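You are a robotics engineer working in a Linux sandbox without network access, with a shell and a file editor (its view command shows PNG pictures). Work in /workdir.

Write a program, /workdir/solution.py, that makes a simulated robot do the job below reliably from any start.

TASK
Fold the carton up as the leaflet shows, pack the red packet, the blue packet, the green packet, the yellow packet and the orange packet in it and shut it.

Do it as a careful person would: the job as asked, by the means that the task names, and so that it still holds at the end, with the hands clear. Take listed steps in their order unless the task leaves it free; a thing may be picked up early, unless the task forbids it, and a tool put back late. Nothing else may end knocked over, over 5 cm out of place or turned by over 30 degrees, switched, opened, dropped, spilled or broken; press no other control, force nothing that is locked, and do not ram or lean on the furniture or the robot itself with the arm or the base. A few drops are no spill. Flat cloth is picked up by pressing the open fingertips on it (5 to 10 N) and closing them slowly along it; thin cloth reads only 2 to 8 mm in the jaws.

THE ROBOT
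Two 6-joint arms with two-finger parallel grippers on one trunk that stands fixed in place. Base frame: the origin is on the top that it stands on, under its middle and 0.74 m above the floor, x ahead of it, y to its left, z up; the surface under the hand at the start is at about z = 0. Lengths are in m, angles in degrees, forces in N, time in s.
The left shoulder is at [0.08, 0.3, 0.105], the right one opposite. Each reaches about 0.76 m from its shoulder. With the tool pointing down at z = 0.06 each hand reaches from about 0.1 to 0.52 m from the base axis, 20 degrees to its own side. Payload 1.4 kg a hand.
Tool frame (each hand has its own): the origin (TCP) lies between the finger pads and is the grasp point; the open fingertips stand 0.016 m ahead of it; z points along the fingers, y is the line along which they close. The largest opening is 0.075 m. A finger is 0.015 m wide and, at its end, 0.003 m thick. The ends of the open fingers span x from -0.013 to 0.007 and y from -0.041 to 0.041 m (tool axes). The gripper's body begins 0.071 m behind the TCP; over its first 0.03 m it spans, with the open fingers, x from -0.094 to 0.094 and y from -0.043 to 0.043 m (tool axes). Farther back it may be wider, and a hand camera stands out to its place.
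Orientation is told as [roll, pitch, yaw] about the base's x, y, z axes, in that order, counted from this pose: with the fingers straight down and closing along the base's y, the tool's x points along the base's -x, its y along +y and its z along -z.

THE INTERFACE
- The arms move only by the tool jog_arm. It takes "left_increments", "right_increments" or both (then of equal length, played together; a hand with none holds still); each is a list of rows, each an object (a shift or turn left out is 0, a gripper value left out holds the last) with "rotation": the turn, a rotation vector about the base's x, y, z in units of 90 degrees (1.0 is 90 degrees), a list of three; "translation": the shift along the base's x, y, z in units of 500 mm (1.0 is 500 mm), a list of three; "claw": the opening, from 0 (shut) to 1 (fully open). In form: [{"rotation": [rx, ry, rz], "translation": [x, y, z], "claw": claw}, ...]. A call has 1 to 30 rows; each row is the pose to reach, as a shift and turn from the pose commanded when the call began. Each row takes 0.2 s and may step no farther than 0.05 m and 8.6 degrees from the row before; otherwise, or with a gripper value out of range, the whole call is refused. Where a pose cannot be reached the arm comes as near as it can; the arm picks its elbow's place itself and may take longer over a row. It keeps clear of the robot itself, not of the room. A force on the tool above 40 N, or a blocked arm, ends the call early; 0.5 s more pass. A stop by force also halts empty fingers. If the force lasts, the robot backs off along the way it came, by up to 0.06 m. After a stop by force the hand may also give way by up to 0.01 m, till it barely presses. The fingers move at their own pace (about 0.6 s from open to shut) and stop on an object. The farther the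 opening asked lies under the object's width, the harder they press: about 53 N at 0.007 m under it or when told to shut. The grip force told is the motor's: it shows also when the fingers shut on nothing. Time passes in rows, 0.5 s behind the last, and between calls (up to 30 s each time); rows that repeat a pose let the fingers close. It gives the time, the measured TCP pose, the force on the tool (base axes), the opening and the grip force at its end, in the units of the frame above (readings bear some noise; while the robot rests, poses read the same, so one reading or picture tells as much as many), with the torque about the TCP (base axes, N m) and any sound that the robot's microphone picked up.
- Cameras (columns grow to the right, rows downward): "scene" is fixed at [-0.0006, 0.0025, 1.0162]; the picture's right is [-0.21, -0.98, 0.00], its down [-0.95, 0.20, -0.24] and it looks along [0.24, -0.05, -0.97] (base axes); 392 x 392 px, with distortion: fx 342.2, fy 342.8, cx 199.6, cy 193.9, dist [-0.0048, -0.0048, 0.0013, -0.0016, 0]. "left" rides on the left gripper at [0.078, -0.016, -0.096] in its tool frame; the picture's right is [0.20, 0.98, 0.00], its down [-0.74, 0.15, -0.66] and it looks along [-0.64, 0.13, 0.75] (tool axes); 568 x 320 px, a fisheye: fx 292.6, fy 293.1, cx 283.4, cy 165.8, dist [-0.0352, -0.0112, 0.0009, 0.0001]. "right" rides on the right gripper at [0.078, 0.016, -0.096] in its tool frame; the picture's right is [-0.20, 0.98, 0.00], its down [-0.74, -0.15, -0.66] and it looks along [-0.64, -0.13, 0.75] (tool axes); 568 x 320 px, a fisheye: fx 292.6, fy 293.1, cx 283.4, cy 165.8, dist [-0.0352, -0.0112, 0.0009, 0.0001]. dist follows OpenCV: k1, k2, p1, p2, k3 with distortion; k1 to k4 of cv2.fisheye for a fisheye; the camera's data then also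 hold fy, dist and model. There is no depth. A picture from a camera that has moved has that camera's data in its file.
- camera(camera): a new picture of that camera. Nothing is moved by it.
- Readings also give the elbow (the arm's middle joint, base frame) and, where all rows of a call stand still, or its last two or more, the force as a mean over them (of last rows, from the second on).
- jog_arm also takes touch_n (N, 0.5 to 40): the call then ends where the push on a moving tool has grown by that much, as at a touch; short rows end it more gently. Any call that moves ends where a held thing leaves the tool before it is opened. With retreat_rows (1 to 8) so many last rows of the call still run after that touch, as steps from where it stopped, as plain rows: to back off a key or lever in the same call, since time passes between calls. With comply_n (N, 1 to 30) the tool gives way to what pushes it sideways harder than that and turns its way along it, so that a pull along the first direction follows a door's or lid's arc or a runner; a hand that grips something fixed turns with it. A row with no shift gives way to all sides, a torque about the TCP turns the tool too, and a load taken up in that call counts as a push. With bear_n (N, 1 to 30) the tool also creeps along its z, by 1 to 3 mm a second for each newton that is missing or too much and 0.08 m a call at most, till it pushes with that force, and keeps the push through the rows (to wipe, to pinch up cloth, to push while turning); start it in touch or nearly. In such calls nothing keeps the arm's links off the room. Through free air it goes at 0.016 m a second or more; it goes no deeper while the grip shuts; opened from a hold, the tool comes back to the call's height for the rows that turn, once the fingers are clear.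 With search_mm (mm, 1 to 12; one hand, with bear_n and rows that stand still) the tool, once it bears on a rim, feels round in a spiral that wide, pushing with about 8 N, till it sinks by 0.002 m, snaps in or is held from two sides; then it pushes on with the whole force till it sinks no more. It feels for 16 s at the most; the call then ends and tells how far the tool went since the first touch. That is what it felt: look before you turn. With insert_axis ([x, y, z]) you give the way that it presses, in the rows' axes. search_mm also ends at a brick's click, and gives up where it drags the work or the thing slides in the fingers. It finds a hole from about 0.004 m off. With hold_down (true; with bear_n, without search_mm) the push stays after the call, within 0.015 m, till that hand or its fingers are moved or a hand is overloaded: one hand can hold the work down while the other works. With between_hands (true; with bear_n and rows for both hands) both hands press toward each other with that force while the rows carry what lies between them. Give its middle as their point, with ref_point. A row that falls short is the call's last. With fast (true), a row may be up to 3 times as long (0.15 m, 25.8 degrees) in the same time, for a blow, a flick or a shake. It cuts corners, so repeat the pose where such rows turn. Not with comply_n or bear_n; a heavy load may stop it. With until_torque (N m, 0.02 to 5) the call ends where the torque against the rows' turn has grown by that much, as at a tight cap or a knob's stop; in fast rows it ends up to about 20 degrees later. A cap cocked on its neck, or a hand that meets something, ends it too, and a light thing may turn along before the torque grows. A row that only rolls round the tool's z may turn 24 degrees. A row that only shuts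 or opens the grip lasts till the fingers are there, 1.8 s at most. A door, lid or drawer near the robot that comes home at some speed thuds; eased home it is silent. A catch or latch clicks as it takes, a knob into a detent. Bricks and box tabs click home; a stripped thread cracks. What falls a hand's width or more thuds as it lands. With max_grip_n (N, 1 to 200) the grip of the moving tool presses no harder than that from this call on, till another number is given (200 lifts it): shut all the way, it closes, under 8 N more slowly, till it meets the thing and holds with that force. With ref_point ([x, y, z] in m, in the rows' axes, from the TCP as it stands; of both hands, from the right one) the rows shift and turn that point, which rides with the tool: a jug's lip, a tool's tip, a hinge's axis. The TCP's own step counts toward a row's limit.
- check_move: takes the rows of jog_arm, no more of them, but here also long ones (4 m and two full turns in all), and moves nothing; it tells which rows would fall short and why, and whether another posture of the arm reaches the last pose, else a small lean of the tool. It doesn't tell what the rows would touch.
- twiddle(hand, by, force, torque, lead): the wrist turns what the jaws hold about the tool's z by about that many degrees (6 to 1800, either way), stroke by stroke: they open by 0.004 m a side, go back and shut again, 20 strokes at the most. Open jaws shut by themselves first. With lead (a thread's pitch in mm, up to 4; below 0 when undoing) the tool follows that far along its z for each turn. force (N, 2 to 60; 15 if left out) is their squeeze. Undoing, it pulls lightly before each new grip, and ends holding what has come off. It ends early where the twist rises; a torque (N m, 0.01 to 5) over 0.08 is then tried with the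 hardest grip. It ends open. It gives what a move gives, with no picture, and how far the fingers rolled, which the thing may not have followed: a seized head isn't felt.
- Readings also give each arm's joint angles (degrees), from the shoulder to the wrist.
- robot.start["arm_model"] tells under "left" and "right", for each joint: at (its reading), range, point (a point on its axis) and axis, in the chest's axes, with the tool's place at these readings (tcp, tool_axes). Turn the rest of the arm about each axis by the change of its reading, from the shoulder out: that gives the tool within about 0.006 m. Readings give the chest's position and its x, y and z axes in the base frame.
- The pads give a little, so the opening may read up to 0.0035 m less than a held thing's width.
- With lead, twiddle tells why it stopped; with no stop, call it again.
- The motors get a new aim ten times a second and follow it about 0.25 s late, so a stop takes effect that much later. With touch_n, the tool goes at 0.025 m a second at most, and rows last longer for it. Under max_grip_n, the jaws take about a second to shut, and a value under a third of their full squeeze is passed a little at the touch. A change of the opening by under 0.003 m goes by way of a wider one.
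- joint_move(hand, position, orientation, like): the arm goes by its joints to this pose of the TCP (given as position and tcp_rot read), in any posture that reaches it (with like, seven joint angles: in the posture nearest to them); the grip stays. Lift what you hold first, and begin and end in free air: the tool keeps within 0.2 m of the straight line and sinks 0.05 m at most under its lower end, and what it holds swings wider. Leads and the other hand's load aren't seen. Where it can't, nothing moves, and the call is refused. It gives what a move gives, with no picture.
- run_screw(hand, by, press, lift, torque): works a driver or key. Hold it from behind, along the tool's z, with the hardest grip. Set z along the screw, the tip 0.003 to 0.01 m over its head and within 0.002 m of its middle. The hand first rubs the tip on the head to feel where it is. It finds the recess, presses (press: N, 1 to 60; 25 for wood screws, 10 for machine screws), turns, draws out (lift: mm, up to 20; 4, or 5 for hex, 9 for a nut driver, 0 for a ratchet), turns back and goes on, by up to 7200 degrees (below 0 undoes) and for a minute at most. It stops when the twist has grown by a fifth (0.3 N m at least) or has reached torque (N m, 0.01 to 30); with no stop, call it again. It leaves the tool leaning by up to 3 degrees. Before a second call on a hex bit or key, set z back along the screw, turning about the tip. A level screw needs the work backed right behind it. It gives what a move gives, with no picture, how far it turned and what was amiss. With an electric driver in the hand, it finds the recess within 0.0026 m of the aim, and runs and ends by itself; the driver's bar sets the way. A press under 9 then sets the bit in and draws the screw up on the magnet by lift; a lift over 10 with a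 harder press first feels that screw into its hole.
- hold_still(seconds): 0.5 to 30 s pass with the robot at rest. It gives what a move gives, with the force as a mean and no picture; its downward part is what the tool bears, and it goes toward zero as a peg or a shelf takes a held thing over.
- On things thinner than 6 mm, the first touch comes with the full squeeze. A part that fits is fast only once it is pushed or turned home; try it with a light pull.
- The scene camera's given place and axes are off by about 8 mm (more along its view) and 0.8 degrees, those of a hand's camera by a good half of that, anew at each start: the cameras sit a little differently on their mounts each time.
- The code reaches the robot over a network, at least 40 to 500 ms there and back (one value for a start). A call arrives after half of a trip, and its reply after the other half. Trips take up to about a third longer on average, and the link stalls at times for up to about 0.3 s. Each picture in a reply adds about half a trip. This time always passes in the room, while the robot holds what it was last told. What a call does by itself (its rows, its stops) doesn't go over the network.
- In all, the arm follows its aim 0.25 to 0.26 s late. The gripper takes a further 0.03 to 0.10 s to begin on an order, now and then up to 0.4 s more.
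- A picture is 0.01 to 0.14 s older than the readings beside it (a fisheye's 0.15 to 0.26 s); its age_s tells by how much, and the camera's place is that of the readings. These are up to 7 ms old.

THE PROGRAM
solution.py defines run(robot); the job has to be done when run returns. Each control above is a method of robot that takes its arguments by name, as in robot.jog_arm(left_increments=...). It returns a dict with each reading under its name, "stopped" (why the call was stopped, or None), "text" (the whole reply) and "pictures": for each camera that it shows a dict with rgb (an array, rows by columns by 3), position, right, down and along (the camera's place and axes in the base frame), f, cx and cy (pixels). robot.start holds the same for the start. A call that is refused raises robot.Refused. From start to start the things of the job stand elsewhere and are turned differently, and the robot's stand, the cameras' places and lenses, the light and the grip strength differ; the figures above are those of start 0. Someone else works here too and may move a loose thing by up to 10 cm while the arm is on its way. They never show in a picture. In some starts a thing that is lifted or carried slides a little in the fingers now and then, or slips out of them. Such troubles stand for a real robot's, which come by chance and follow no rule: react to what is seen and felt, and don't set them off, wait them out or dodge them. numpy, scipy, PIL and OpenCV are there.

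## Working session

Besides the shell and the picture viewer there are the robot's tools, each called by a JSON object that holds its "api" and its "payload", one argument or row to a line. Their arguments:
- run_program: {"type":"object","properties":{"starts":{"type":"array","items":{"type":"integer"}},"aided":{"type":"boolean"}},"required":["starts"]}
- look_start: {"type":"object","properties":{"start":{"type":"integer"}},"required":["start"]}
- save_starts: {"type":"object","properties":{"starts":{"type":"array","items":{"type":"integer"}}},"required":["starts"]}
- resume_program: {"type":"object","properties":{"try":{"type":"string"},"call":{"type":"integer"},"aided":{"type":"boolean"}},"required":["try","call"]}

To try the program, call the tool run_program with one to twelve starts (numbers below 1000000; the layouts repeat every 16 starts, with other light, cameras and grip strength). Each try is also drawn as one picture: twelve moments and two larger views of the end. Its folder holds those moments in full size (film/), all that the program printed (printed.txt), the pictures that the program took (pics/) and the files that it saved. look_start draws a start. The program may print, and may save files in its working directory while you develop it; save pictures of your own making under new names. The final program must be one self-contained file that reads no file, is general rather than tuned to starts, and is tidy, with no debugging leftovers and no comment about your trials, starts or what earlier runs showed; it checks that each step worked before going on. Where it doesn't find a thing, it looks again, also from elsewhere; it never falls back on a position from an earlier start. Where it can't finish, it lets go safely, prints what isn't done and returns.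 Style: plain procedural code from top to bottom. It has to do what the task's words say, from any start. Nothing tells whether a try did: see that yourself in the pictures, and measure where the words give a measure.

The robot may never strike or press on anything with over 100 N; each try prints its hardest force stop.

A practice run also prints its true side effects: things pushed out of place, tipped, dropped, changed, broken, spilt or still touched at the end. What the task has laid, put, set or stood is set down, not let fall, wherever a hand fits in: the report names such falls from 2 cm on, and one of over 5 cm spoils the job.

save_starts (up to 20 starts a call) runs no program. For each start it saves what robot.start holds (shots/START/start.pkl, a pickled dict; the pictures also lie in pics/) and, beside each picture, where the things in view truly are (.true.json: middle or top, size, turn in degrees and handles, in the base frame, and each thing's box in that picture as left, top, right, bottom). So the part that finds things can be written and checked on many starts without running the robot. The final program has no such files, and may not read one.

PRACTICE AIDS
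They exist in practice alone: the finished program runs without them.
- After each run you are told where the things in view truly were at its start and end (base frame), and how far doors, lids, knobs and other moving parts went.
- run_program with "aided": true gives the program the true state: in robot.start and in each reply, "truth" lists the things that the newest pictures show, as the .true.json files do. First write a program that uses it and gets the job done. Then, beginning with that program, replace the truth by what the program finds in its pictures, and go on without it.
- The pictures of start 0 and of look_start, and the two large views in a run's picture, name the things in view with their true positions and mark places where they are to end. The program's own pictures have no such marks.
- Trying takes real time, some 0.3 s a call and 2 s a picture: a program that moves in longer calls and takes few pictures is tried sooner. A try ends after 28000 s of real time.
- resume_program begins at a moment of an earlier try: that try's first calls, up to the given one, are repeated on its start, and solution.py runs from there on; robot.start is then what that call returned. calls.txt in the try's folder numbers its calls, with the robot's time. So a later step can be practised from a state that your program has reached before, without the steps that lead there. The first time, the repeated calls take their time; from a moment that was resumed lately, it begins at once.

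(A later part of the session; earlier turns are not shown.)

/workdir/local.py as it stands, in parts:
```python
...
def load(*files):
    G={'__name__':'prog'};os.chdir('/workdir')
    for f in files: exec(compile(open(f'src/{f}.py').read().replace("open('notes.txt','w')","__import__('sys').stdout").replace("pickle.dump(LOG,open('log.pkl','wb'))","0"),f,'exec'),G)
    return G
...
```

```bash
cd /workdir && cat src/dev1.py src/dev0.py src/off0.py mk.sh last.sh local.py; for e in e4 e8 e10 e11 e12 e13 e16 e17; do echo "#### $e"; cat src/$e.py; done
```

```text
import pickle, time
np.set_printoptions(precision=1,suppress=True,linewidth=170)
LOG=[]; TRUE={}; NOTES=open('notes.txt','w')
def note(*w): print(*w,file=NOTES,flush=True)
class Spy:
    def __init__(s,r): s.r=r; s.Refused=r.Refused; s.start=r.start; s.n=0
    def __getattr__(s,name):
        def call(**kw):
            r=getattr(s.r,name)(**kw); s.n+=1
            for t in r.get('truth',[]): TRUE[t['name'].replace('carton ','')]=dict(t,n=s.n)
            for l in r['text'].split('\n'):
                if not l.startswith(('left_','right_','chest','clock','taken')) and 'joints allow' not in l: note('   !',s.n,name,l)
            return r
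        return call
SHORT={'left side':'LS','right side':'RS','left front ear':'LF','right front ear':'RF','left back ear':'LB','right back ear':'RB','front wall':'F','wall top':'T','inner wall':'I','back wall':'B','lid':'L','lid flap':'P','left lid wing':'LW','right lid wing':'RW'}
def true_box():
    c=TRUE['carton'];a=np.radians(c['yaw']+90)
    return frame(rz(a),c['centre'][:2]+[0])
LAST={}
def say(label='',hands=HANDS):
    n=world['robot'].n;B=inverse(true_box());r=world['reply'];c=TRUE['carton'];I=lambda v:','.join('%d'%x for x in np.round(v));out=[]
    now={'box':I([*(np.array(c['centre'])*1000),c['yaw']+90,c['tilt']]),**{SHORT[k]:'%d'%round(t['now']) for k,t in sorted(TRUE.items()) if k in SHORT}}
    out=['%s=%s'%(k,v) for k,v in now.items() if LAST.get(k,'0')!=v];LAST.update(now)
    note(n,label,*out,*['| %s %s e%s f%s w%.0f'%(h[0],I(apply(B,tip(h))*1000),I(B[:3,:3]@(tip(h)-apply(arms[h]['aim'],TIP))*1000),I(B[:3,:3]@r[h+'_ft_force']),r[h+'_gripper_width']*1000) for h in hands])
def snap(*cams):
  for cam in cams:
    r=world['robot'].camera(camera=cam)
    LOG.append((cam,r['pictures'][cam],{h:dict(a) for h,a in arms.items()},r.get('truth'),world['robot'].n))
def at(p,yaw=0,pitch=0,roll=0,finger=0,B=None):
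    B=world['box'] if B is None else B
    R=B[:3,:3]@rz(np.radians(yaw))@rx(np.radians(roll))@ry(np.radians(pitch))@DOWN
    return frame(R,apply(B,np.array(p)/1000)-R@(TIP+[0,finger/1000,0]))
def run(robot):
    world['robot']=Spy(robot); take_reply(robot.start if 'clock' in robot.start else robot.hold_still(seconds=0.5))
    for t in robot.start.get('truth',[]): TRUE[t['name'].replace('carton ','')]=dict(t,n=0)
    for h in HANDS:
        a=arms[h];a.update(offset=np.radians(OFF[h]),sent=a['read'],way=np.zeros(6),force=np.zeros(6),claw=min(1,max(0,world['reply'][h+'_gripper_width']/OPENING)));a['aim']=tool(h)
        if world['reply']['clock']>0: take_over(h)
    world['box']=true_box()
    try: main()
    except Trouble as e: note('TROUBLE',e)
    finally: pickle.dump(LOG,open('log.pkl','wb'))
def still(t=.5,l='still'):
    take_reply(world['robot'].hold_still(seconds=t)); say(l)
def about(T,p,axis,deg):
    B=world['box'];R=turn(B[:3,:3]@np.array(axis,float)*np.radians(deg));c=apply(B,np.array(p)/1000)
    return frame(R,c-R@c)@T
def go(label='',**k):
    ok=move(**k); say(label,[h for h in HANDS if h in k])
    if not ok: raise Trouble('stopped at '+label)
def locate():
    world['box']=true_box(); return world['box']

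import pickle, time
np.set_printoptions(precision=1,suppress=True,linewidth=170)
CMD={}; LOG=[]; LAST={}
def polar(h,head,rad,z,pitch=0,lean=0,roll=0):
    a=np.radians(head)
    return frame(rz(a)@ry(np.radians(pitch))@rx(np.radians(lean))@rz(np.radians(roll))@DOWN,(0.06+rad*np.cos(a),0.3*SIDE[h]+rad*np.sin(a),z))
def blend(A,B,t):
    return frame(turn(t*turn_vector(B[:3,:3]@A[:3,:3].T))@A[:3,:3],A[:3,3]+t*(B[:3,3]-A[:3,3]))
def send(robot,paths,claw={},**kw):
    args={}
    for h,P in paths.items():
        rows=[]
        for T in P:
            assert joint_room(h,T)>0.5,(h,T,np.degrees(joints_for(h,T)))
            row={'translation':((T[:3,3]-CMD[h][:3,3])/0.5).tolist(),'rotation':(turn_vector(T[:3,:3]@CMD[h][:3,:3].T)/(np.pi/2)).tolist()}
            if h in claw: row['claw']=claw[h]
            rows.append(row)
        args[h+'_increments']=rows
    t=time.time()
    r=robot.jog_arm(**args,**kw)
    for h,P in paths.items():
        dq=joints_for(h,P[-1])-joints_for(h,CMD[h])
        CMD[h]=P[-1]
        print(h,len(P),'real %.1f'%(time.time()-t),'dq',np.degrees(dq),'err',np.degrees(joints_for(h,tool_read(r,h))-joints_for(h,P[-1])),1000*(tool_read(r,h)-P[-1])[:3,3],r[h+'_ft_force'],r['stopped'])
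    LOG.append(('move',{h:list(P) for h,P in paths.items()},r)); LAST.update(r)
    for l in r['text'].split('\n'):
        if not l.startswith(('left_','right_','chest','clock')) and 'joints allow' not in l: print('   !',l)
    return r
def go(robot,claw={},joint=True,**goals):
    for n in range(1,200):
        if joint: paths={h:[forward(h,joints_for(h,CMD[h])*(1-i/n)+joints_for(h,T)*i/n) for i in range(n+1)] for h,T in goals.items()}
        else: paths={h:[blend(CMD[h],T,i/n) for i in range(n+1)] for h,T in goals.items()}
        if all(np.linalg.norm((a-b)[:3,3])<0.04 and np.linalg.norm(turn_vector(a[:3,:3]@b[:3,:3].T))<0.14 for P in paths.values() for a,b in zip(P,P[1:])): break
    for i in range(1,n+1,29):
        r=send(robot,{h:P[i:i+29]+[P[i:i+29][-1]] for h,P in paths.items()},claw)
    return r
def snap(robot,cam):
    r=robot.camera(camera=cam)
    LOG.append(('pic',cam,r['pictures'][cam],{k:v for k,v in LAST.items() if k not in('pictures','truth')},r.get('truth')))
    return r['pictures'][cam]
def run(robot):
    LAST.update(robot.start)
    for h in HANDS: CMD[h]=tool_read(robot.start,h)
    try: main(robot)
    finally: pickle.dump(LOG,open('log.pkl','wb'))
OFF={'left':[-0.47, 0.48, -0.47, 0.37, 2.69, 0.2],'right':[0.58, 0.69, -1.06, 1.02, -1.37, -0.15]}
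cd /workdir; cat src/kin.py src/mot.py src/dev1.py src/off0.py src/fold.py src/lid.py src/$1.py > solution.py
rm -f v/m.png; R=$(ls -dt runs/* | head -1); echo $R; cat $R/notes.txt
P=$(ls $R/pics/*.png 2>/dev/null | grep -v /000_)
[ -n "$P" ] && python3 mont.py ${1:-3} ${2:-1} 1 $P
"""python3 local.py experiment.py 'dict(robot options)' 'regex of labels to draw' 'views'"""
import sys,re,os,time,sim
from mont import mont
def load(*files):
    G={'__name__':'prog'};os.chdir('/workdir')
    for f in files: exec(compile(open(f'src/{f}.py').read().replace("open('notes.txt','w')","__import__('sys').stdout").replace("pickle.dump(LOG,open('log.pkl','wb'))","0"),f,'exec'),G)
    return G
if __name__=='__main__':
    G=load('kin','mot','dev1','off0','fold','lid',sys.argv[1]);t=time.time()
    R=sim.Robot(offset=G['OFF'],**eval(sys.argv[2]));say=G['say'];pat=sys.argv[3] if len(sys.argv)>3 else '^$';views=eval(sys.argv[4]) if len(sys.argv)>4 else ((200,35),)
    def say2(label='',*a):
        say(label,*a)
        t=['%s %d'%x for x in R.touched.items() if not re.search(os.environ.get('MUTE','^$'),x[0])];R.touched={}
        if os.environ.get('CARD'):
            f=sim.np.zeros(6);D={}
            for i,(a,b) in enumerate(R.d.contact.geom):
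                sim.mujoco.mj_contactForce(R.m,R.d,i,f);k=R.m.geom(a).name+'-'+R.m.geom(b).name
                if re.search(os.environ['CARD'],k): print('   ',k,G['apply'](G['inverse'](R.box()),R.d.contact.pos[i])*1000,R.d.contact.frame[i][:3],f[:3],R.d.contact.dist[i]*1000)
                if not re.search('_|table|board',k): D[k]=D.get(k,0)+f[0]
            t+=['%s %.1f'%x for x in D.items() if x[1]>.2]
        if t: print('     ',*t)
        if re.search(pat,label): R.shot(label,views)
    G.update(say=say2,snap=lambda *c:0)
    try: G['run'](R)
    finally:
        print('%.0f s in %.0f s'%(R.d.time,time.time()-t))
        if R.film: mont(R.film,'v/m.png',min(len(R.film),4 if len(R.film)>6 else 3))
#### e4
def main():
    def hold(h,z,B=None): return at((30,SIDE[h]*115,z),-SIDE[h]*80,0,B=B)
    move(right=[pose(hold('right',90),.8,pace=.04),pose(hold('right',15))],left=[pose(at((0,115,90),-55,-25),0,pace=.04),pose(at((0,115,15),-55,-25))]); say('above')
    G=frame(np.eye(3),(0.22,-0.04,0))
    H={'left':lambda z,B=None: at((0,115,z+2),-55,-25,B=B),'right':lambda z,B=None:hold('right',z,B)}
    move(**{h:pose(H[h](3),force=(0,0,-2),rows=2) for h in HANDS}); say('pressed')
    B0=world['box']
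    for s in (.33,.66,1):
        W={}
        for h in HANDS:
            d=(H[h](3,G)-H[h](3))[:3,3];f=d/np.linalg.norm(d)*1.5+(0,0,-2)
            W[h]=[pose(force=f),pose(H[h](3,blend(B0,G,s)),force=f,pace=.01)]
        move(**W); say('dragged')
    move(**{h:pose(H[h](40,G)) for h in HANDS}); say('up'); snap('scene')
    world['box']=true_box()
    sp=lambda y,z: at((0,y,z),0,0,-30,37.5)
    move(left=[pose(sp(152,40),1),pose(sp(152,10))],right=pose(at((30,-60,12),60,-25),0)); say('above')
    settle(HANDS,.001); say('settled')
    move(left=pose(sp(152,1.5),force=(0,0,-1),rows=2),right=pose(at((30,-60,5),60,-25),force=(0,0,-12),rows=2)); say('down'); snap('left','right')
    move(left=pose(sp(141.5,1.5),force=(0,-4,-1),rows=4)); say('in'); snap('left')
    for a in (10,20,35,50):
        c,s=np.cos(np.radians(a)),np.sin(np.radians(a))
        move(left=pose(sp(96.5+45*c,1.5+45*s),force=(0,-3*c,-3*s+.5),rows=3)); say('arc %d'%a)
    snap('left','right')
    move(left=pose(sp(160,30),rows=3)); say('off')
    take_reply(world['robot'].hold_still(seconds=5)); say('still')
#### e8
def main():
    still()
    if hasattr(world['robot'].r,'check_move'):
      go(left=raised('left')+[parked('left')],right=raised('right')+[parked('right')])
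      S=forward('left',arms['left']['sent'])
      for yaw,z in ((0,10),(0,70),(-90,30)):
        out=[]
        for x in ((50,80,110,130,150,170) if yaw==0 else (60,80,100,120)):
          Ts=[spot(np.eye(4),'left',x,(130 if yaw==0 else 140)-6*i,z,20 if yaw==0 else 15,-10 if yaw==0 else 0,0)@frame(rz(-np.radians(yaw))) for i in range(30)]
          t=world['robot'].r.check_move(left_increments=[{'translation':((T-S)[:3,3]/.5).tolist(),'rotation':(turn_vector(T[:3,:3]@S[:3,:3].T)/(np.pi/2)).tolist(),'claw':0} for T in Ts])['text']
          LOG.append((Ts,t))
    for hand in HANDS:
        note(prise(locate(),hand,0,141.6)); go(**{hand:raised(hand)})
    box=locate()
    for hand in HANDS:
        fold_over(box,hand,0,96.5,45,143,hold_down(box,other(hand),-15,45)); 
        if hand=='left': go(right=raised('right'))
    fold_ear(box,'right',-1);fold_ear(box,'right',1)
    go(left=raised('left'))
    go(right=hold_down(box,'right',-15,45),left=pose(spot(box,'left',-50,90,70,20)))
    fold_ear(box,'left',-1);fold_ear(box,'left',1)
    go(right=raised('right'))
#### e10
def main():
    box=locate()
    go(left=raised('left')+[parked('left')],right=raised('right')+[parked('right')])
    for hand in ('right','left'):
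        go(**{other(hand):hold_down(locate(),other(hand),0,45,lean=30)})
        fold_ear(locate(),hand,1);fold_ear(locate(),hand,-1)
        go(**{hand:parked(hand),other(hand):raised(other(hand))});snap('scene')
#### e11
def main():
    box=locate()
    if TRUE['left front ear']['now']<60 if 'left front ear' in TRUE else 1:
        go(right=raised('right',.02)+hold_down(box,'right',0,45,lean=30)[1:],left=raised('left'))
        fold_ear(box,'left',-1)
    go(left=raised('left')+[pose(spot(box,'left',0,98,70,3,0,-40))],right=raised('right')+[pose(spot(np.eye(4),'right',330,300,130,0,-15))])
    swing_box(locate(),placed(.23,-.01,-90),placed(.22,-.02,-40))
    go(left=pose(spot(np.eye(4),'left',260,150,100,20,-10,-20)))
    roll_front(locate())
#### e12
def main():
    box=locate()
    go(right=raised("right"),left=[pose(claw=.4,rows=2)]+raised('left')+[pose(spot(np.eye(4),'left',260,150,100,20,-10,-20))])
    crease_front(locate());roll_front(locate())
    snap("left","right")
#### e13
def main():
    box=locate();site=box@frame(rz(np.pi/2));arms['left']['claw']=.04
    at = lambda y, z, lean=0: spot(site, 'left', 52, y, z, lean, -10)
    go('a',left=pose(at(63,25),.04,(0,0,-5),rows=2),right=[pose(spot(site,'right',-10,20,80,50,-5)),pose(spot(site,'right',-10,-15,35,50,-5))],options={'max_grip_n':12})
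    snap('right')
    go('down',left=pose(force=(0,0,-22),rows=3,lead=0))
    snap('right')
    for w in (10,11,12,13): go('open',left=pose(at(63,20),w/75,(0,0,-3),rows=2));snap('right')
#### e16
def main():
    go(left=[pose(claw=.4,rows=2)]+raised('left')+[pose(at_front(locate(),70))],right=raised('right',.08)+[pose(spot(np.eye(4),'right',300,330,130,20,-15))],options={'max_grip_n':200})
    raise_back(locate(),placed(.26,.0,-88))
    go('turn',left=[pose(at_front(placed(.27,.02,-108)),rows=4),pose(force=(0,0,-3),lead=0)])
    fold_wing(locate(),-1);snap('right');fold_wing(locate(),1);snap('right');fold_flap(locate())
    snap('right','left')
#### e17
def main():
    arms['left']['claw']=.07
    if tip('left')[2]>.04: go('take', left=[pose(at_front(locate(), 65), 0.5), pose(at_front(locate())), pose(claw=0.07, rows=3,lead=0), pose(rows=2)],right=pose(spot(np.eye(4),'right',330,250,190,40,-10)))
    fold_flap(locate())
    go('turn',left=[pose(at_front(placed(.265,.02,-85)),rows=4),pose(claw=.4,rows=3),pose(at_front(placed(.265,.02,-85),70))])
    shut(locate())
    snap('right','left')
```

```bash
cd /workdir && cat sim.py; cat t9.py; cat t3.py; cat dev.py tr.py mont.py
```

```text
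"""Local stand-in for the robot (development only)."""
import mujoco, numpy as np, cv2, pickle, copy
exec(open('/workdir/src/kin.py').read())
from tr import truth as layout
S=lambda *v:' '.join('%.6g'%x for x in np.ravel(v))
def quat(R): return S(Rotation.from_matrix(R).as_quat()[[3,0,1,2]])
HINGES=['LS','RS','LF','RF','LB','RB','F','T','I','B','L','P','LW','RW']
LONG=dict(zip(HINGES,['left side','right side','left front ear','right front ear','left back ear','right back ear','front wall','wall top','inner wall','back wall','lid','lid flap','left lid wing','right lid wing']))
LEN=dict(LS=126,RS=126,LF=41,RF=41,LB=41,RB=41,F=193,T=190,I=186,B=193,L=184,P=175,LW=112,RW=112)
def panels():
    P={'base':(None,(0,0),None,[(-66.5,-96.5),(66.5,-96.5),(66.5,96.5),(-66.5,96.5)])}
    R=lambda a,b,w,v=None:[(a,-w),(a,w),(b,v or w),(b,-(v or w))]
    for n,s in (('L',1),('R',-1)):
        m=lambda pts:[(x,s*y) for x,y in pts]
        P[n+'S']=('base',(0,s*96.5),(s,0,0),m([(-63.2,96.5),(63.2,96.5),(63.2,141.6),(-63.2,141.6)]))
        P[n+'F']=(n+'S',(-63.2,s*120),(0,1,0),m([(-63.2,99.9),(-121.7,99.9),(-121.7,129.6),(-101.3,139.7),(-63.2,139.7)]))
        P[n+'B']=(n+'S',(63.2,s*120),(0,-1,0),m([(63.2,99.9),(116.3,99.9),(116.3,129.6),(96.7,139.7),(63.2,139.7)]))
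    P['F']=('base',(-66.5,0),(0,1,0),R(-66.5,-111.5,96.5));P['T']=('F',(-111.5,0),(0,1,0),R(-111.5,-118.3,93.1));P['I']=('T',(-118.3,0),(0,1,0),R(-118.3,-161.4,93.1,90.5))
    P['B']=('base',(66.6,0),(0,-1,0),R(66.6,111.6,96.5));P['L']=('B',(111.6,0),(0,-1,0),R(111.6,234.6,91.9));P['P']=('L',(234.6,0),(0,-1,0),R(234.6,272.6,87.8,75.4))
    for n,s in (('L',1),('R',-1)): P[n+'W']=('L',(173,s*91.9),(s,0,0),[(x,s*y) for x,y in [(117,91.9),(120.4,101),(131.1,113),(146.9,123),(159.6,129.1),(214.7,129.1),(228.9,91.9)]])
    return P
PAN=panels()
def build(lay,box=None,mu=1.0,mut=.7,dt=.002):
    A=[]
    def mesh(pts):
        A.append('<mesh name="m%d" vertex="%s"/>'%(len(A),S(np.array(pts)/1000)));return 'type="mesh" mesh="m%d"'%(len(A)-1)
    def arm(h):
        s=SIDE[h];ct='contype="%d" conaffinity="%d"'%((2,13) if s>0 else (4,11));n=h[0]
        cnt=[0]
        def g(name,t,c='.25 .25 .28 1',e=''):
            cnt[0]+=1;return '<geom name="%s_%s%d" %s %s rgba="%s" %s/>'%(n,name,cnt[0],t,ct,c,e)
        cyl=lambda name,a,b,r,t='cylinder',c='.25 .25 .28 1':g(name,'type="%s" fromto="%s" size="%g"'%(t,S(np.r_[a,b]/1000),r/1000),c)
        bx=lambda name,a,b,c='.25 .25 .28 1',e='':g(name,'type="box" pos="%s" size="%s"'%(S((np.array(a)+b)/2000),S(abs(np.array(b)-a)/2000)),c,e)
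        fl=[.63,1.9,1.5,.195,.175,.15]
        J=lambda i,ax:'<joint name="%s%d" axis="%s" frictionloss="%g" armature="%g" solreffriction=".004 1" solimpfriction=".995 .999 .001"/>'%(n,i,ax,fl[i],.032 if i<3 else .004)
        I=lambda m,p:'<inertial pos="%s" mass="%g" diaginertia="%s"/>'%(S(p),m,S([m*.001]*3))
        fing=''
        for k in (1,-1):
            sec=[(16,-4,2.7,2.7),(-10,-24.6,7.4,4),(-33,-50,17,8),(-45,-72,22,18)]
            ring=lambda z,x,t,u:[(8,0,z),(8,k*t,z),(x,0,z),(x,k*u,z)]
            fing+='<body name="%sf%d" gravcomp="1">%s<joint name="%sg%d" type="slide" axis="0 %d 0" range="-.002 .0375" armature="2" damping="100"/>'%(n,k,I(.07,(-.02,k*.01,-.04)),n,k,k)
            for i in range(3): fing+=g('tip' if i==0 else 'fin',mesh(ring(*sec[i])+ring(*sec[i+1])),'.3 .35 .5 1' if s>0 else '.3 .5 .35 1','friction="%g" priority="1"'%mu)
            fing+=bx('root',(-94,0,-56),(8,k*22,-45))+bx('root',(-45,0,-72),(8,k*22,-56))+'</body>'
        return f'''<body pos=".06 {s*.3} 0">{g('base',mesh([(x*37,y*w,z) for x in (-1,1) for y in (-1,1) for w,z in ((100,0),(100,20),(37,68))]))}{cyl('base',(0,0,0),(0,0,68),37)}</body>
        <body pos=".06 {s*.3} .105" gravcomp="1">{J(0,'0 0 1')}{I(.3,(0,0,0))}{cyl('sh',(20,-42,0),(20,42,0),33)}
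        <body pos=".02 0 0" gravcomp="1">{J(1,'0 1 0')}{I(1.3,(0,0,.13))}{cyl('up',(0,0,20),(0,0,250),29,'capsule','.8 .8 .85 1')}{cyl('elb',(0,-42,264),(0,42,264),33)}
        <body pos="0 0 .264" gravcomp="1">{J(2,'0 1 0')}{I(.9,(.12,0,.055))}{cyl('fore',(40,0,60),(230,0,60),28,'capsule','.8 .8 .85 1')}{cyl('j4',(245,-35,60),(245,35,60),30)}
        <body pos=".245 0 .06" gravcomp="1">{J(3,'0 1 0')}{I(.46,(.06,0,.05))}{cyl('j5',(74,0,36),(74,0,93),29)}{bx('brk',(20,-20,20),(55,20,90))}
        <body pos=".074 0 0" gravcomp="1">{J(4,'0 0 1')}{I(.35,(0,0,0))}{cyl('j6',(-29,0,0),(40,0,0),29)}
        <body gravcomp="1">{J(5,'1 0 0')}{I(.4,(.06,0,0))}<body name="{h}" pos="{S(FLANGE@WRIST_TO_TCP)}" quat="{quat(FLANGE)}" gravcomp="1">{I(.2,(-.04,0,-.09))}
        {cyl('mot',(-44,0,-126),(-44,0,-85),29)}{bx('plate',(-94,-43,-85),(8,43,-71))}{bx('cube',(-94,-10,-107),(-73,10,-85))}
        {cyl('stalk',(-20,-s*4,-108),(80,-s*17,-106),4)}{g('cam','type="sphere" size=".013" pos=".087 %g -.107"'%(-s*.018))}{fing}</body></body></body></body></body></body></body>'''
    def panel(name,o):
        par,piv,ax,pts=PAN[name];p=np.r_[piv,1.5]
        x='<joint name="%s" axis="%s" armature="2e-5" damping=".002" range="-100 161"/>'%(name,S(ax)) if par else '<freejoint name="box"/>'
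        col={'S':'.85 .65 .35 1','F':'.9 .75 .4 1','B':'.8 .55 .3 1','W':'.9 .6 .45 1','I':'.75 .7 .35 1','P':'.9 .6 .45 1'}.get(name[-1],'.8 .62 .4 1')
        x+='<geom name="%s" %s density="200" contype="8" conaffinity="15" friction="%g" rgba="%s"/>'%(name,mesh([(a-p[0],b-p[1],z) for a,b in pts for z in (-1.5,1.5)]),mut,col)
        x+=''.join(panel(k,p) for k in PAN if PAN[k][0]==name)
        return '<body name="%s" pos="%s">%s</body>'%(name,S((p-o)/1000),x)
    T=layout(lay);W=''
    for k,t in T.items():
        if 'size' not in t or 'centre' not in t: continue
        a='pos="%s" euler="0 0 %g"'%(S(t['centre'][:2]+[np.mean(t['foot_top_z'])]),t['yaw']);sz='type="box" size="%s"'%S(np.array(t['size'])/2)
        if 'board' in k: W+='<geom name="%s" %s %s rgba=".6 .45 .25 1"/>'%(k,a,sz)
        if 'leaflet' in k: W+='<geom name="leaflet" %s %s rgba="1 1 1 1"/>'%(a,mesh([(x,y,z) for x in (-210,210) for y,z in ((-96,-132),(96,-132),(40,132))]))
        if 'packet' in k: W+='<body name="%s" %s><freejoint/><geom name="%s" %s mass=".03" rgba="%s 1"/></body>'%(k,a,k,sz,dict(r='1 0 0',b='0 0 1',g='0 .7 0',y='1 1 0',o='1 .5 0')[k[0]])
    xml=f'''<mujoco><option timestep="{dt}" integrator="implicitfast" cone="elliptic" impratio="30"/>
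    <default><geom solref=".004 1" solimp=".97 .995 .001" friction="{mut}" contype="1" conaffinity="15"/></default>
    <worldbody><geom name="table" type="plane" size="2 2 .1" friction=".75" rgba=".55 .5 .5 1"/><geom name="pole" group="1" type="cylinder" fromto="-.003 0 .08 -.15 0 .72" size=".015" contype="6" conaffinity="0"/><geom name="pole1" type="cylinder" fromto="0 0 .004 0 0 .04" size=".048" contype="6" conaffinity="0"/><geom name="pole2" type="cylinder" fromto="0 0 .04 0 0 .085" size=".033" contype="6" conaffinity="0"/>
    {arm('left')}{arm('right')}{panel('base',np.zeros(3))}{W}</worldbody><asset>{''.join(A)}</asset>
    <equality><joint joint1="lg1" joint2="lg-1" solref=".004 1"/><joint joint1="rg1" joint2="rg-1" solref=".004 1"/><joint name="lockF" joint1="F" polycoef="1.565 0 0 0 0" active="false"/><joint name="lockT" joint1="T" polycoef="1.4 0 0 0 0" active="false"/><joint name="lockI" joint1="I" polycoef="1.73 0 0 0 0" active="false"/></equality>
    <actuator>{''.join(''.join('<position joint="%s%d" kp="%d" kv="%g"/>'%(n,i,80 if i<3 else 10,5 if i<3 else .8) for i in range(6))+'<position joint="%sg1" kp="30000" forcerange="-106 106"/>'%n for n in 'lr')}</actuator></mujoco>'''
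    m=mujoco.MjModel.from_xml_string(xml);d=mujoco.MjData(m)
    if box is None: c=T['carton'];box=c['centre'][:2]+[c['yaw']+90]
    a=np.radians(box[2])/2;d.joint('box').qpos=[box[0],box[1],.0015,np.cos(a),0,0,np.sin(a)]
    return m,d
def render(m,d,az=200,el=35,at=(.22,0,.04),dist=.7,fov=35,size=(420,320),C=None,dirs=None):
    W,H=size
    if C is None:
        a,e=np.radians([az,el]);u=np.array([np.cos(a)*np.cos(e),np.sin(a)*np.cos(e),np.sin(e)]);r=np.cross(-u,[0,0,1]);r/=np.linalg.norm(r)
        C=frame(np.array([r,np.cross(-u,r),-u]).T,np.array(at)+u*dist)
    if dirs is None:
        f=H/2/np.tan(np.radians(fov/2));X,Y=np.meshgrid((np.arange(W)-W/2)/f,(np.arange(H)-H/2)/f);dirs=np.stack([X,Y,X*0+1],-1)
    H,W=dirs.shape[:2];D=dirs.reshape(-1,3)@C[:3,:3].T;D/=np.linalg.norm(D,axis=1)[:,None]
    gid=np.zeros(len(D),np.int32);z=np.zeros(len(D));N=np.zeros(len(D)*3)
    mujoco.mj_multiRay(m,d,C[:3,3].copy(),D.ravel(),np.array([1,0,0,0,0,0],np.uint8),1,-1,gid,z,N,len(D),10)
    N=N.reshape(-1,3);sh=.45+.35*abs((N*D).sum(1))+.3*np.clip(N@[-.3,.4,.85],0,1)
    im=(m.geom_rgba[gid,:3]*sh[:,None]);im[gid<0]=1;im=im.reshape(H,W,3);G=gid.reshape(H,W)
    im[1:][G[1:]!=G[:-1]]*=.55;im[:,1:][G[:,1:]!=G[:,:-1]]*=.55
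    return np.ascontiguousarray((np.clip(im,0,1)*255).astype(np.uint8)[...,::-1])
def set_arm(m,d,h,q,claw):
    for i in range(6): d.joint(h[0]+str(i)).qpos=q[i]
    for k in (1,-1): d.joint('%sg%d'%(h[0],k)).qpos=claw*.0375
def geoms(m,pre): return [i for i in range(m.ngeom) if m.geom(i).name.startswith(pre)]
def gap(m,d,A,B,far=.08):
    A,B=np.array(A),np.array(B);best=(far,'','')
    L=np.linalg.norm(d.geom_xpos[A][:,None]-d.geom_xpos[B],axis=2)-m.geom_rbound[A][:,None]-np.where(m.geom_rbound[B]>0,m.geom_rbound[B],9)
    for k in np.argsort(L,axis=None):
        if L.flat[k]>best[0]: break
        a,b=A[k//len(B)],B[k%len(B)];x=mujoco.mj_geomDistance(m,d,a,b,far,None)
        if x<best[0] and x!=0: best=(x,m.geom(a).name,m.geom(b).name)
    return best
def hand_geoms(m,h): return geoms(m,tuple(h[0]+'_'+k for k in ('j4','j5','brk','j6','mot','plate','cube','stalk','cam','tip','fin','root')))
def body_geoms(m,h): return geoms(m,('pole',)+tuple(h[0]+'_'+k for k in ('base','sh','up')))
class Refused(Exception): pass
def law(a,rest,top,dt,par):
    """Rest angles (degrees) after this step."""
    k=par['keep'];return rest+(np.clip(rest,np.minimum(a-14,k*(a-14)),np.maximum(a+14+.8*np.maximum(rest,0),k*(a+14)))-rest)*dt/.7
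class Robot:
    Refused=Refused;sound=''
    def __init__(s,lay=0,box=None,offset=None,fold={},seed=0,keep=.66,stiff=2.2,noise=0,**kw):
        s.m,s.d=m,d=build(lay,box,**kw);st=pickle.load(open(f'/workdir/shots/{lay}/start.pkl','rb'));s.rng=np.random.default_rng(seed)
        s.off={h:np.zeros(6) if offset is None else np.radians(offset[h]) for h in HANDS}
        for h in HANDS: s.off[h]=s.off[h]+np.radians(s.rng.normal(0,noise,6)*[.5,.3,.3,1,1,1])
        s.qa={h:[m.joint(h[0]+str(i)).qposadr[0] for i in range(6)] for h in HANDS};s.act={'left':slice(0,6),'right':slice(7,13)}
        s.da={h:[m.joint(h[0]+str(i)).dofadr[0] for i in range(6)] for h in HANDS};s.fr={h:s.rng.uniform(.8,1.2,6) if noise else 1 for h in HANDS}
        s.cmd={h:tool_read(st,h) for h in HANDS};s.claw={h:1. for h in HANDS};s.aim={h:joints_for(h,s.cmd[h]) for h in HANDS};s.grip={h:53. for h in HANDS}
        for h in HANDS: set_arm(m,d,h,s.aim[h]+s.off[h],1);d.ctrl[s.act[h]]=s.aim[h]+s.off[h];d.ctrl[s.act[h].stop]=.0375
        s.ha=[m.joint(n).qposadr[0] for n in HINGES];s.hj=[m.joint(n).id for n in HINGES]
        m.jnt_stiffness[s.hj]=[LEN[n]*stiff/1000 for n in HINGES]
        s.k0=m.jnt_stiffness[s.hj].copy();s.rest=np.array([fold.get(n,0.) for n in HINGES],float);s.top=s.rest.copy();s.par=dict(keep=keep);d.qpos[s.ha]=np.radians(s.rest)
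        s.hand_of=np.array([{'l_':0,'r_':1}.get(m.geom(i).name[:2],-1) for i in range(m.ngeom)]);s.peak=0;s.touched={};s.film=[];s.fail=[]
        s.k=mujoco.MjData(m);s.wait(.3);s.start=s.reply()
    def wait(s,t,way=None):
        m,d=s.m,s.d;n=round(t/.02);f6=np.zeros(6)
        for i in range(n):
            for h in HANDS:
                if way and h in way: s.aim[h]=way[h][0]+(way[h][1]-way[h][0])*(i+1)/n
                a=s.act[h];d.ctrl[a]+=(s.aim[h]+s.off[h]+[0,.0024,.0026,0,0,0]-d.ctrl[a])*.15
                m.dof_frictionloss[s.da[h]]=s.fr[h]*np.radians([.45,.55+.11*abs(5.4+8.1*np.sin(s.aim[h][1])),1.07,1.12,1.,.85])*[80,80,80,10,10,10]
                d.ctrl[a.stop]+=np.clip(s.claw[h]*.0375-(s.claw[h]<.01)*.003-d.ctrl[a.stop],-.00125,.00125);m.actuator_forcerange[a.stop,0]=-2*s.grip[h]
            a=np.degrees(d.qpos[s.ha]);s.top=np.maximum(s.top,a);s.rest=law(a,s.rest,s.top,.02,s.par);m.qpos_spring[s.ha]=np.radians(s.rest);m.jnt_stiffness[s.hj]=s.k0/(1+abs(s.rest)/17)
            if a[6]>87 and a[7]>78 and a[7]+a[8]>176 and not d.eq_active[2]: d.eq_active[2:5]=1;s.sound='heard: click, click'
            mujoco.mj_step(m,d,round(.02/m.opt.timestep))
            if i%2: continue
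            G=d.contact.geom;H=s.hand_of[G];F=np.zeros((2,3))
            for c in np.flatnonzero(H.max(1)>=0):
                mujoco.mj_contactForce(m,d,c,f6);f=f6[:3]@d.contact.frame[c].reshape(3,3)
                for j in (0,1):
                    if H[c,j]>=0: F[H[c,j]]+=f*(2*j-1)
                if f6[0]>.3:
                    j=int(H[c,1]>=0);k=m.geom(G[c,j]).name.rstrip('0123456789')+':'+m.geom(G[c,1-j]).name;s.touched[k]=max(s.touched.get(k,0),round(f6[0]))
            s.peak=max(s.peak,np.linalg.norm(F,axis=1).max())
    def angles(s): return dict(zip(HINGES,np.degrees(s.d.qpos[s.ha])))
    def box(s): b=s.d.body('base');R=b.xmat.reshape(3,3);return frame(R,b.xpos-R[:,2]*.0015)
    def reply(s,text=''):
        d=s.d;text+='\n'*bool(s.sound)+s.sound;s.sound='';r=dict(stopped=None,text=text,clock=d.time-.3)
        for h in HANDS:
            T,P,A=chain(h,d.qpos[s.qa[h]]-s.off[h]);J=np.hstack([np.cross(A,T[:3,3]-P),A]);w=-np.linalg.lstsq(J,d.actuator_force[s.act[h]],rcond=1e-3)[0]
            r.update({h+'_position':T[:3,3].tolist(),h+'_tcp_rot':Rotation.from_matrix(T[:3,:3]@DOWN).as_euler('xyz',degrees=True).tolist(),h+'_ft_force':w[:3].round(1).tolist(),h+'_torque':w[3:].round(2).tolist(),h+'_gripper_width':max(0,2*d.joint(h[0]+'g1').qpos[0])})
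        B=s.box();r['truth']=[dict(name='carton',centre=(B[:3,3]+B[:3,2]*.0015).round(3).tolist(),yaw=round(np.degrees(np.arctan2(B[1,0],B[0,0]))-90),tilt=round(np.degrees(np.arccos(min(1,B[2,2])))))]
        r['truth']+=[dict(name='carton '+LONG[n],now=round(a,1)) for n,a in s.angles().items()]
        return r
    def clear(s,Q):
        for h in HANDS: set_arm(s.m,s.k,h,Q[h],s.claw[h])
        mujoco.mj_kinematics(s.m,s.k)
        if not hasattr(s,'hg'): s.hg={h:hand_geoms(s.m,h) for h in HANDS};s.bg={h:body_geoms(s.m,h) for h in HANDS};s.ag={h:geoms(s.m,h[0]+'_') for h in HANDS}
        G=[gap(s.m,s.k,s.ag['left'],s.ag['right'],.03)]+[gap(s.m,s.k,s.hg[h],s.bg[h],.06) for h in HANDS]
        return min((g[0]+.005*('pole' in g[2]),)+g[1:] for g in G)
    def jog_arm(s,max_grip_n=None,**kw):
        rows={h:kw[h+'_increments'] for h in HANDS if h+'_increments' in kw};S0=dict(s.cmd);s.peak=0;worst=(1,);s.wait(.1)
        for h in rows:
            if max_grip_n: s.grip[h]=min(53,max_grip_n)
        for step in zip(*rows.values()):
            way={}
            for h,row in zip(rows,step):
                s.cmd[h]=frame(turn(np.array(row['rotation'])*np.pi/2)@S0[h][:3,:3],S0[h][:3,3]+np.array(row['translation'])*.5);s.claw[h]=row['claw']
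                way[h]=(s.aim[h],joints_for(h,s.cmd[h]))
            s.wait(.2,way);worst=min(worst,s.clear(s.aim),s.clear({h:s.d.qpos[s.qa[h]] for h in HANDS}))
        s.wait(.5)
        return s.reply('\n'.join(['PEAK %.0f N'%s.peak]*int(s.peak>33)+['NEAR %.0f %s %s'%(worst[0]*1000,*worst[1:])]*int(worst[0]<.025)) or 'clock')
    def joint_move(s,hand,position,orientation):
        s.cmd[hand]=frame(Rotation.from_euler('xyz',orientation,degrees=True).as_matrix()@DOWN,position);s.wait(.5,{hand:(s.aim[hand],joints_for(hand,s.cmd[hand]))});s.wait(.5);return s.reply('clock')
    def hold_still(s,seconds): s.wait(seconds);return s.reply('clock')
    def shot(s,label,views=((200,35),),**kw):
        for az,el in views:
            im=render(s.m,s.d,az,el,at=s.box()[:3,3]+(.01,0,.05),**kw);cv2.putText(im,label,(4,14),0,.5,(0,255,255),1);s.film.append(im)
from dev import *
from scipy.optimize import least_squares
from scipy.ndimage import gaussian_filter1d
def fr(x): return frame(turn(np.radians(x[3:])),np.array(x[:3])/1000)
M={'left':fr([78.2,-16.27,-96.15,-34.35,-27.95,74.67]),'right':fr([78.2,16.27,-96.15,-29.5,-36.25,96.8])}
pics=[(h,pickle.load(open(f'shots/{i}/start.pkl','rb'))['pictures'][h]) for i in range(16) for h in HANDS]
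g=np.array([-25,-3,6,39.5,42.5,-8,52,6.,-35])
def poly(g): return np.array([(g[0],37.5,-10),(g[1],37.5,16),(g[2],37.5,16),(g[2],g[3],16),(g[2],g[4],g[5]),(g[2],g[6],-30)])
N=[12,8,2,12,12]
def pts(g):
    p=poly(g);P=[];D=[]
    for s in (1,-1):
        for a,b,n in zip(p,p[1:],N):
            for i in range(n): P.append((a+(b-a)*(i+.5)/n)*(1,s,1));D.append((b-a)*(1,s,1)*s)
    return np.array(P)/1000,np.array(D)/1000
X=np.zeros((32,6))
def cam(h,x): return inverse(frame(turn(np.radians(x[3:]))@M[h][:3,:3],M[h][:3,3]+x[:3]/1000))
gs=[cv2.GaussianBlur(p['rgb'][...,0].astype(np.float32),(0,0),0.6) for h,p in pics]
for rnd,s in enumerate((30,20,15,10,8,6,4,3,3,3,3)):
    P,D=pts(g);obs=[]
    for (h,pic),x,im in zip(pics,X,gs):
        Ci=cam(h,x);u=project(pic,apply(Ci,P));t=project(pic,apply(Ci,P+D*1e-3))-u
        n=np.c_[-t[:,1],t[:,0]];n/=np.linalg.norm(n,axis=1)[:,None];o=np.arange(-s,s+.1,0.25)
        I=sample(im,u[:,None]+n[:,None]*o[None,:,None]); r=gaussian_filter1d(I,2,axis=1,order=1)*4*float(sys.argv[1])
        k=r.argmax(1);good=r.max(1)>8
        obs.append((good,(u+n*o[k][:,None])[good],n[good]))
    def res(v):
        P,_=pts(v[:9]);XX=v[9:].reshape(-1,6)
        return np.concatenate([((project(pic,apply(cam(h,x),P[gd]))-u)*n).sum(1)/.3 for (h,pic),x,(gd,u,n) in zip(pics,XX,obs)]+[(XX/[3,3,3,.3,.3,.3]).ravel(),(v[:9]-g)*(10 if rnd<3 else 0.01)])
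    x0=np.r_[g,X.ravel()]
    r0=res(x0);J=np.stack([(res(x0+e*1e-3)-r0)/1e-3 for e in np.eye(len(x0))],1);dx=0*x0
    for _ in range(10):
        e=r0+J@dx;w=1/(1+(e/s)**2);w[-201:]=1;dx=-np.linalg.solve(J.T@(J*w[:,None]),J.T@(w*r0))
    g=(x0+dx)[:9];X=(x0+dx)[9:].reshape(-1,6)
    print(len(e),np.median(abs(e))*.3,g)
print(X[:6],X.mean(0),X.std(0),X[::2].mean(0),X[1::2].mean(0))
ims=[]
for (h,pic),x in list(zip(pics,X))[:8]:
    s=2;v=cv2.resize(pic['rgb'][...,::-1],None,fx=s,fy=s,interpolation=cv2.INTER_CUBIC)
    for u in project(pic,apply(cam(h,x),pts(g)[0])): cv2.circle(v,tuple(((u+.5)*s-.5).round().astype(int)),1,(0,255,0),-1)
    ims.append(v[180:520,240:900])
mont(ims,'v/m.png',2)
from dev import *
from scipy.ndimage import gaussian_filter1d
L=[l for l in pickle.load(open('runs/003_start0/log.pkl','rb')) if l[0]=='pic']
L=L[:17]+L[-1:]
K=frame(rz(np.radians(-29.2)),(0.170,-0.0452,0))
half=[[(-161,0),(-161,92),(-118,92)],[(-120,99),(-120,131),(-100,140),(-63,140)],[(-63,141.5),(63,141.5)],[(63,140),(96,140),(114,131),(114,99)],[(114,95),(118,107),(130,119),(152,126),(211,126),(223,92)],[(235,86),(267,76),(267,0)]]
segs=[]
for s in (1,-1):
    for pl in half:
        for a,b in zip(pl,pl[1:]):
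            a,b=np.array(a)*(1,s),np.array(b)*(1,s)
            segs.append((a,b,0) if s>0 else (b,a,0))
    for a,b in [((-112,97.3),(-64,97.3)),((64,97.3),(112,97.3)),((-63,96.5),(63,96.5)),((-57,35),(-57,70)),((115,91.8),(222,91.8))]+[((x,0),(x,90)) for x in (-66.5,66.5,111.6,234.7)]:
        segs.append((np.array(a)*(1,s),np.array(b)*(1,s),1))
P=[];D=[];Ty=[]
for a,b,t in segs:
    n=max(1,int(np.linalg.norm(b-a)/4))
    for i in range(n): P.append(np.r_[a+(b-a)*(i+.5)/n,3]/1000);D.append(np.r_[(b-a)/np.linalg.norm(b-a),0]);Ty.append(t)
P=np.array(P);D=np.array(D);Ty=np.array(Ty)
def prep(pic):
    im=np.log(cv2.GaussianBlur(pic['rgb'].astype(np.float32),(0,0),0.7)+8)
    v=cv2.GaussianBlur(pic['rgb'].astype(np.float32),(0,0),1.5)
    ok=(v[...,0]>1.25*v[...,2]+14).astype(np.uint8)
    ok=cv2.morphologyEx(ok,cv2.MORPH_CLOSE,np.ones((7,7))); ok=cv2.erode(ok,np.ones((7,7)),borderValue=0)
    return im,ok.astype(np.float32)
def fit(pic,C,im,ok,sig=(14,10,7,5,3,2,1.5,1,1)):
    C0=C.copy()
    for s in sig:
        Ci=inverse(C);X=apply(Ci,P);u=project(pic,X);t=project(pic,apply(Ci,P+D*1e-4))-u
        n=np.c_[-t[:,1],t[:,0]];n/=np.linalg.norm(n,axis=1)[:,None]
        o=np.arange(-3*s-4,3*s+4.1,0.5)
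        S=u[:,None]+n[:,None]*o[None,:,None]
        I=sample(im,S);V=sample(ok,S)>0.99
        g=I@[-0.3,0.6,0.7]
        st=gaussian_filter1d(g,1.5,axis=1,order=1)*2; st=st-gaussian_filter1d(g,6,axis=1,order=1)*2
        ln=gaussian_filter1d(I.mean(2),3,axis=1,order=2)*8
        r=np.where(Ty[:,None]==0,st,ln); r=np.maximum(r,0)*V
        pk=(r>=np.roll(r,1,1))&(r>np.roll(r,-1,1)); r=pk*r**2/(r**2+0.025**2)
        J=np.stack([((project(pic,X+d)-u)*n).sum(1)/1e-5 for d in [np.cross(e,X)*1e-5 for e in np.eye(3)]+list(np.eye(3)*1e-5)],1)
        x=np.zeros(6)
        E=inverse(C)@C0; e0=np.r_[turn_vector(E[:3,:3]),E[:3,3]]; Wp=np.diag(1/np.r_[[0.06]*3,[0.008]*3]**2)
        for it in range(4):
            w=r*np.exp(-0.5*((o-(J@x)[:,None])/s)**2); W=w.sum(1); m=(w@o)/(W+1e-9); W=W/(W+0.3)
            x=np.linalg.solve(J.T@(J*W[:,None])/s**2/4+Wp,J.T@(W*m)/s**2/4-Wp@e0)
        C=C@inverse(frame(turn(x[:3]),x[3:]))
    return C,W.sum(),V[:,len(o)//2].sum()
if __name__=='__main__':
  rng=np.random.default_rng(0); ims=[];out=[]
  for l in L:
    pic=l[2];im,ok=prep(pic);C0=inverse(K)@camera_frame(pic)
    res=[fit(pic,C0@frame(turn(rng.normal(0,0.03,3)*(k>0)),rng.normal(0,0.003,3)*(k>0)),im,ok) for k in range(12)]
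    C,sc,nv=max(res,key=lambda r:r[1]); 
    E=inverse(C0)@C
    print(l[1],int(sc),nv,np.degrees(turn_vector(E[:3,:3])),E[:3,3]*1000,sum(r[1]>0.95*sc for r in res))
    out.append(C)
    v=pic['rgb'][...,::-1].copy()
    for u in project(pic,apply(inverse(C),P)): cv2.circle(v,tuple(int(round(a)) for a in u),0,(255,0,0),-1)
    ims.append(v)
  mont(ims,'v/m.png',3,flip=True)
  pickle.dump(out,open('v/poses3.pkl','wb'))
  acc=0;ws=0
  for l,C in zip(L,out):
    pic=l[2];im,ok=prep(pic)
    s=3.2;X,Y=np.meshgrid(np.arange(-0.2,0.3,0.001/s),np.arange(.17,-.17,-0.001/s));Q=apply(inverse(C),np.stack([X,Y,X*0+.003],-1))
    u=project(pic,Q);w=sample(cv2.GaussianBlur(cv2.erode(ok,np.ones((9,9)),borderValue=0),(0,0),3),u)**2/np.linalg.norm(Q,axis=-1)**6*C[2,3]
    acc=acc+sample(pic['rgb'].astype(np.float32),u)*w[...,None];ws=ws+w[...,None]
  a=(acc/(ws+1e-9))[...,::-1].astype(np.uint8).copy()
  cv2.imwrite('v/mos_raw.png',a)
  for x in range(-200,300,10):
    for y in range(-170,170,10): cv2.circle(a,(int(round((x+200)*s)),int(round((170-y)*s))),2 if x%50==0 and y%50==0 else 0,(255,0,0),-1)
  cv2.imwrite('v/mos.png',a)
import pickle,sys,os,glob,json
for f in ('kin','cam'): exec(open(f'/workdir/src/{f}.py').read())
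from mont import mont
np.set_printoptions(precision=2,suppress=True,linewidth=170)
def rect(pic,C,s=2.5,z=0.003,xr=(-0.2,0.3),yr=(-0.17,0.17)):
    X,Y=np.meshgrid(np.arange(xr[0],xr[1],0.001/s),np.arange(yr[1],yr[0],-0.001/s))
    P=np.stack([X,Y,X*0+z],-1)
    return sample(np.ascontiguousarray(pic['rgb'][...,::-1]),project(pic,apply(inverse(C),P)))
import json,glob,numpy as np
def truth(i):
    T={}
    for f in sorted(glob.glob(f'shots/{i}/pics/*.true.json')):
        for t in json.load(open(f))['things']: T[t['name']]=t
    return T
if __name__=='__main__':
  names={}
  for i in range(16):
    T=truth(i)
    c=T.get('carton')
    print(i,c and (c['centre'],c['size'],c['yaw']), T.get('carton inside'))
    for n in T:
        if 'packet' in n or 'board' in n: print('    ',n,T[n]['centre'],T[n]['size'],T[n]['yaw'])
        names.setdefault(n,[]).append(i)
  for n in names: print(n,names[n])
import sys,cv2,numpy as np,glob
def mont(files,out,cols=2,scale=1.0,flip=False):
    ims=[]
    for f in files:
        im=cv2.imread(f) if isinstance(f,str) else f
        if flip and im.shape[1]==568: im=im[::-1,::-1].copy()
        im=cv2.resize(im,None,fx=scale,fy=scale,interpolation=cv2.INTER_CUBIC if scale>1 else cv2.INTER_AREA)
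        if isinstance(f,str): cv2.putText(im,f.split('/')[-1][:-4],(4,14),0,0.5,(0,255,255),1)
        ims.append(im)
    H=max(i.shape[0] for i in ims);W=max(i.shape[1] for i in ims)
    ims=[np.pad(i,((0,H-i.shape[0]),(0,W-i.shape[1]),(0,0))) for i in ims]
    while len(ims)%cols: ims.append(ims[0]*0)
    cv2.imwrite(out,np.vstack([np.hstack(ims[i:i+cols]) for i in range(0,len(ims),cols)]))
if __name__=='__main__':
    mont(sys.argv[4:],'v/m.png',int(sys.argv[1]),float(sys.argv[2]),int(sys.argv[3]))
```

View /workdir/start0/pics/000_scene.png

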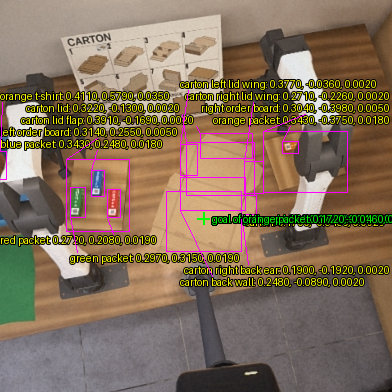

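```bash
cd /workdir && for r in runs/0[2-4]*; do echo -n "$r: "; ls $r/pics/*.png 2>/dev/null | grep -v /000_ | sed 's/.*\///' | tr '\n' ' '; echo; done | grep png; python3 -c "
import json;print(json.dumps(json.load(open('shots/0/pics/000_scene.true.json'))['things'][:3]))"; cat t11.py
```

```text
runs/024_start0: 011_scene.png 
runs/025_start0: 011_scene.png 021_left.png 025_left.png 
runs/026_start0: 011_scene.png 
runs/029_start0: 136_scene.png 
runs/031_start0: 187_left.png 188_right.png 
runs/032_start0: 185_left.png 186_right.png 
runs/033_start0: 185_left.png 186_right.png 
runs/034_start0: 191_left.png 192_right.png 
runs/035_start0: 199_left.png 
runs/038_start0: 190_left.png 191_right.png 
runs/041_start0: 201_right.png 203_right.png 205_right.png 207_right.png 209_right.png 211_right.png 
runs/042_start0: 212_right.png 
runs/043_start0: 213_right.png 232_right.png 239_right.png 247_right.png 248_left.png 
runs/044_start0: 249_left.png 
runs/045_start0: 250_left.png 
runs/046_start0: 250_left.png 274_right.png 275_left.png 
runs/047_start0: 265_right.png 266_left.png 
runs/048_start0: 266_right.png 267_left.png 
[{"name": "carton", "centre": [0.17, -0.045, 0.002], "size": [0.193, 0.133, 0.003], "yaw": -119.0, "tilt": 0, "foot_top_z": [0.0, 0.003], "box": [166, 191, 241, 251]}, {"name": "red packet", "centre": [0.272, 0.208, 0.019], "size": [0.082, 0.027, 0.02], "yaw": 167.0, "tilt": 0, "foot_top_z": [0.009, 0.029], "box": [107, 189, 120, 217]}, {"name": "carton inside", "top": [0.172, -0.046, 0.003], "size": [0.166, 0.096], "yaw": -119.0}]
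from dev import *
from t3 import L,K
from scipy.optimize import least_squares
poses=pickle.load(open('v/poses4.pkl','rb'))
def vec(T): return np.r_[T[:3,3]*1000,np.degrees(turn_vector(T[:3,:3]))]
def fr(x): return frame(turn(np.radians(x[3:])),np.array(x[:3])/1000)
M={'left':fr([78.2,-16.27,-96.15,-34.35,-27.95,74.67]),'right':fr([78.2,16.27,-96.15,-29.5,-36.25,96.8])}
X={'left':[ 1.16,-1.52,3.89,0.19,0.16,0.07],'right':[ 6.54,-0.29,-8.02,-0.21,0.25,0.55]}
tp=frame(np.eye(3),(0,0,.016))
for h in HANDS:
    x=np.array(X[h]);Mt=frame(turn(np.radians(x[3:]))@M[h][:3,:3],M[h][:3,3]+x[:3]/1000)
    D=[(joints_for(h,camera_frame(l[2])@inverse(M[h])),K@C) for l,C in zip(L,poses) if l[1]==h]
    def res(x): return np.concatenate([vec(inverse(forward(h,q+np.radians(x[:6])))@C@inverse(tp@fr(x[6:12])@inverse(tp)@Mt))*[1,1,1,3,3,3] for q,C in D]+[x[6:12]*3,x[:6]*.3])
    s=least_squares(res,np.zeros(12));print(h,s.x.round(2).tolist(),s.cost)
```

```bash
cd /workdir && python3 mont.py 3 1 1 runs/031_start0/pics/18*.png runs/038_start0/pics/19*.png runs/042_start0/pics/212*.png runs/043_start0/pics/{232,239,247,248}*.png runs/044_start0/pics/249*.png runs/048_start0/pics/26*.png
```

```text
(no output)
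```

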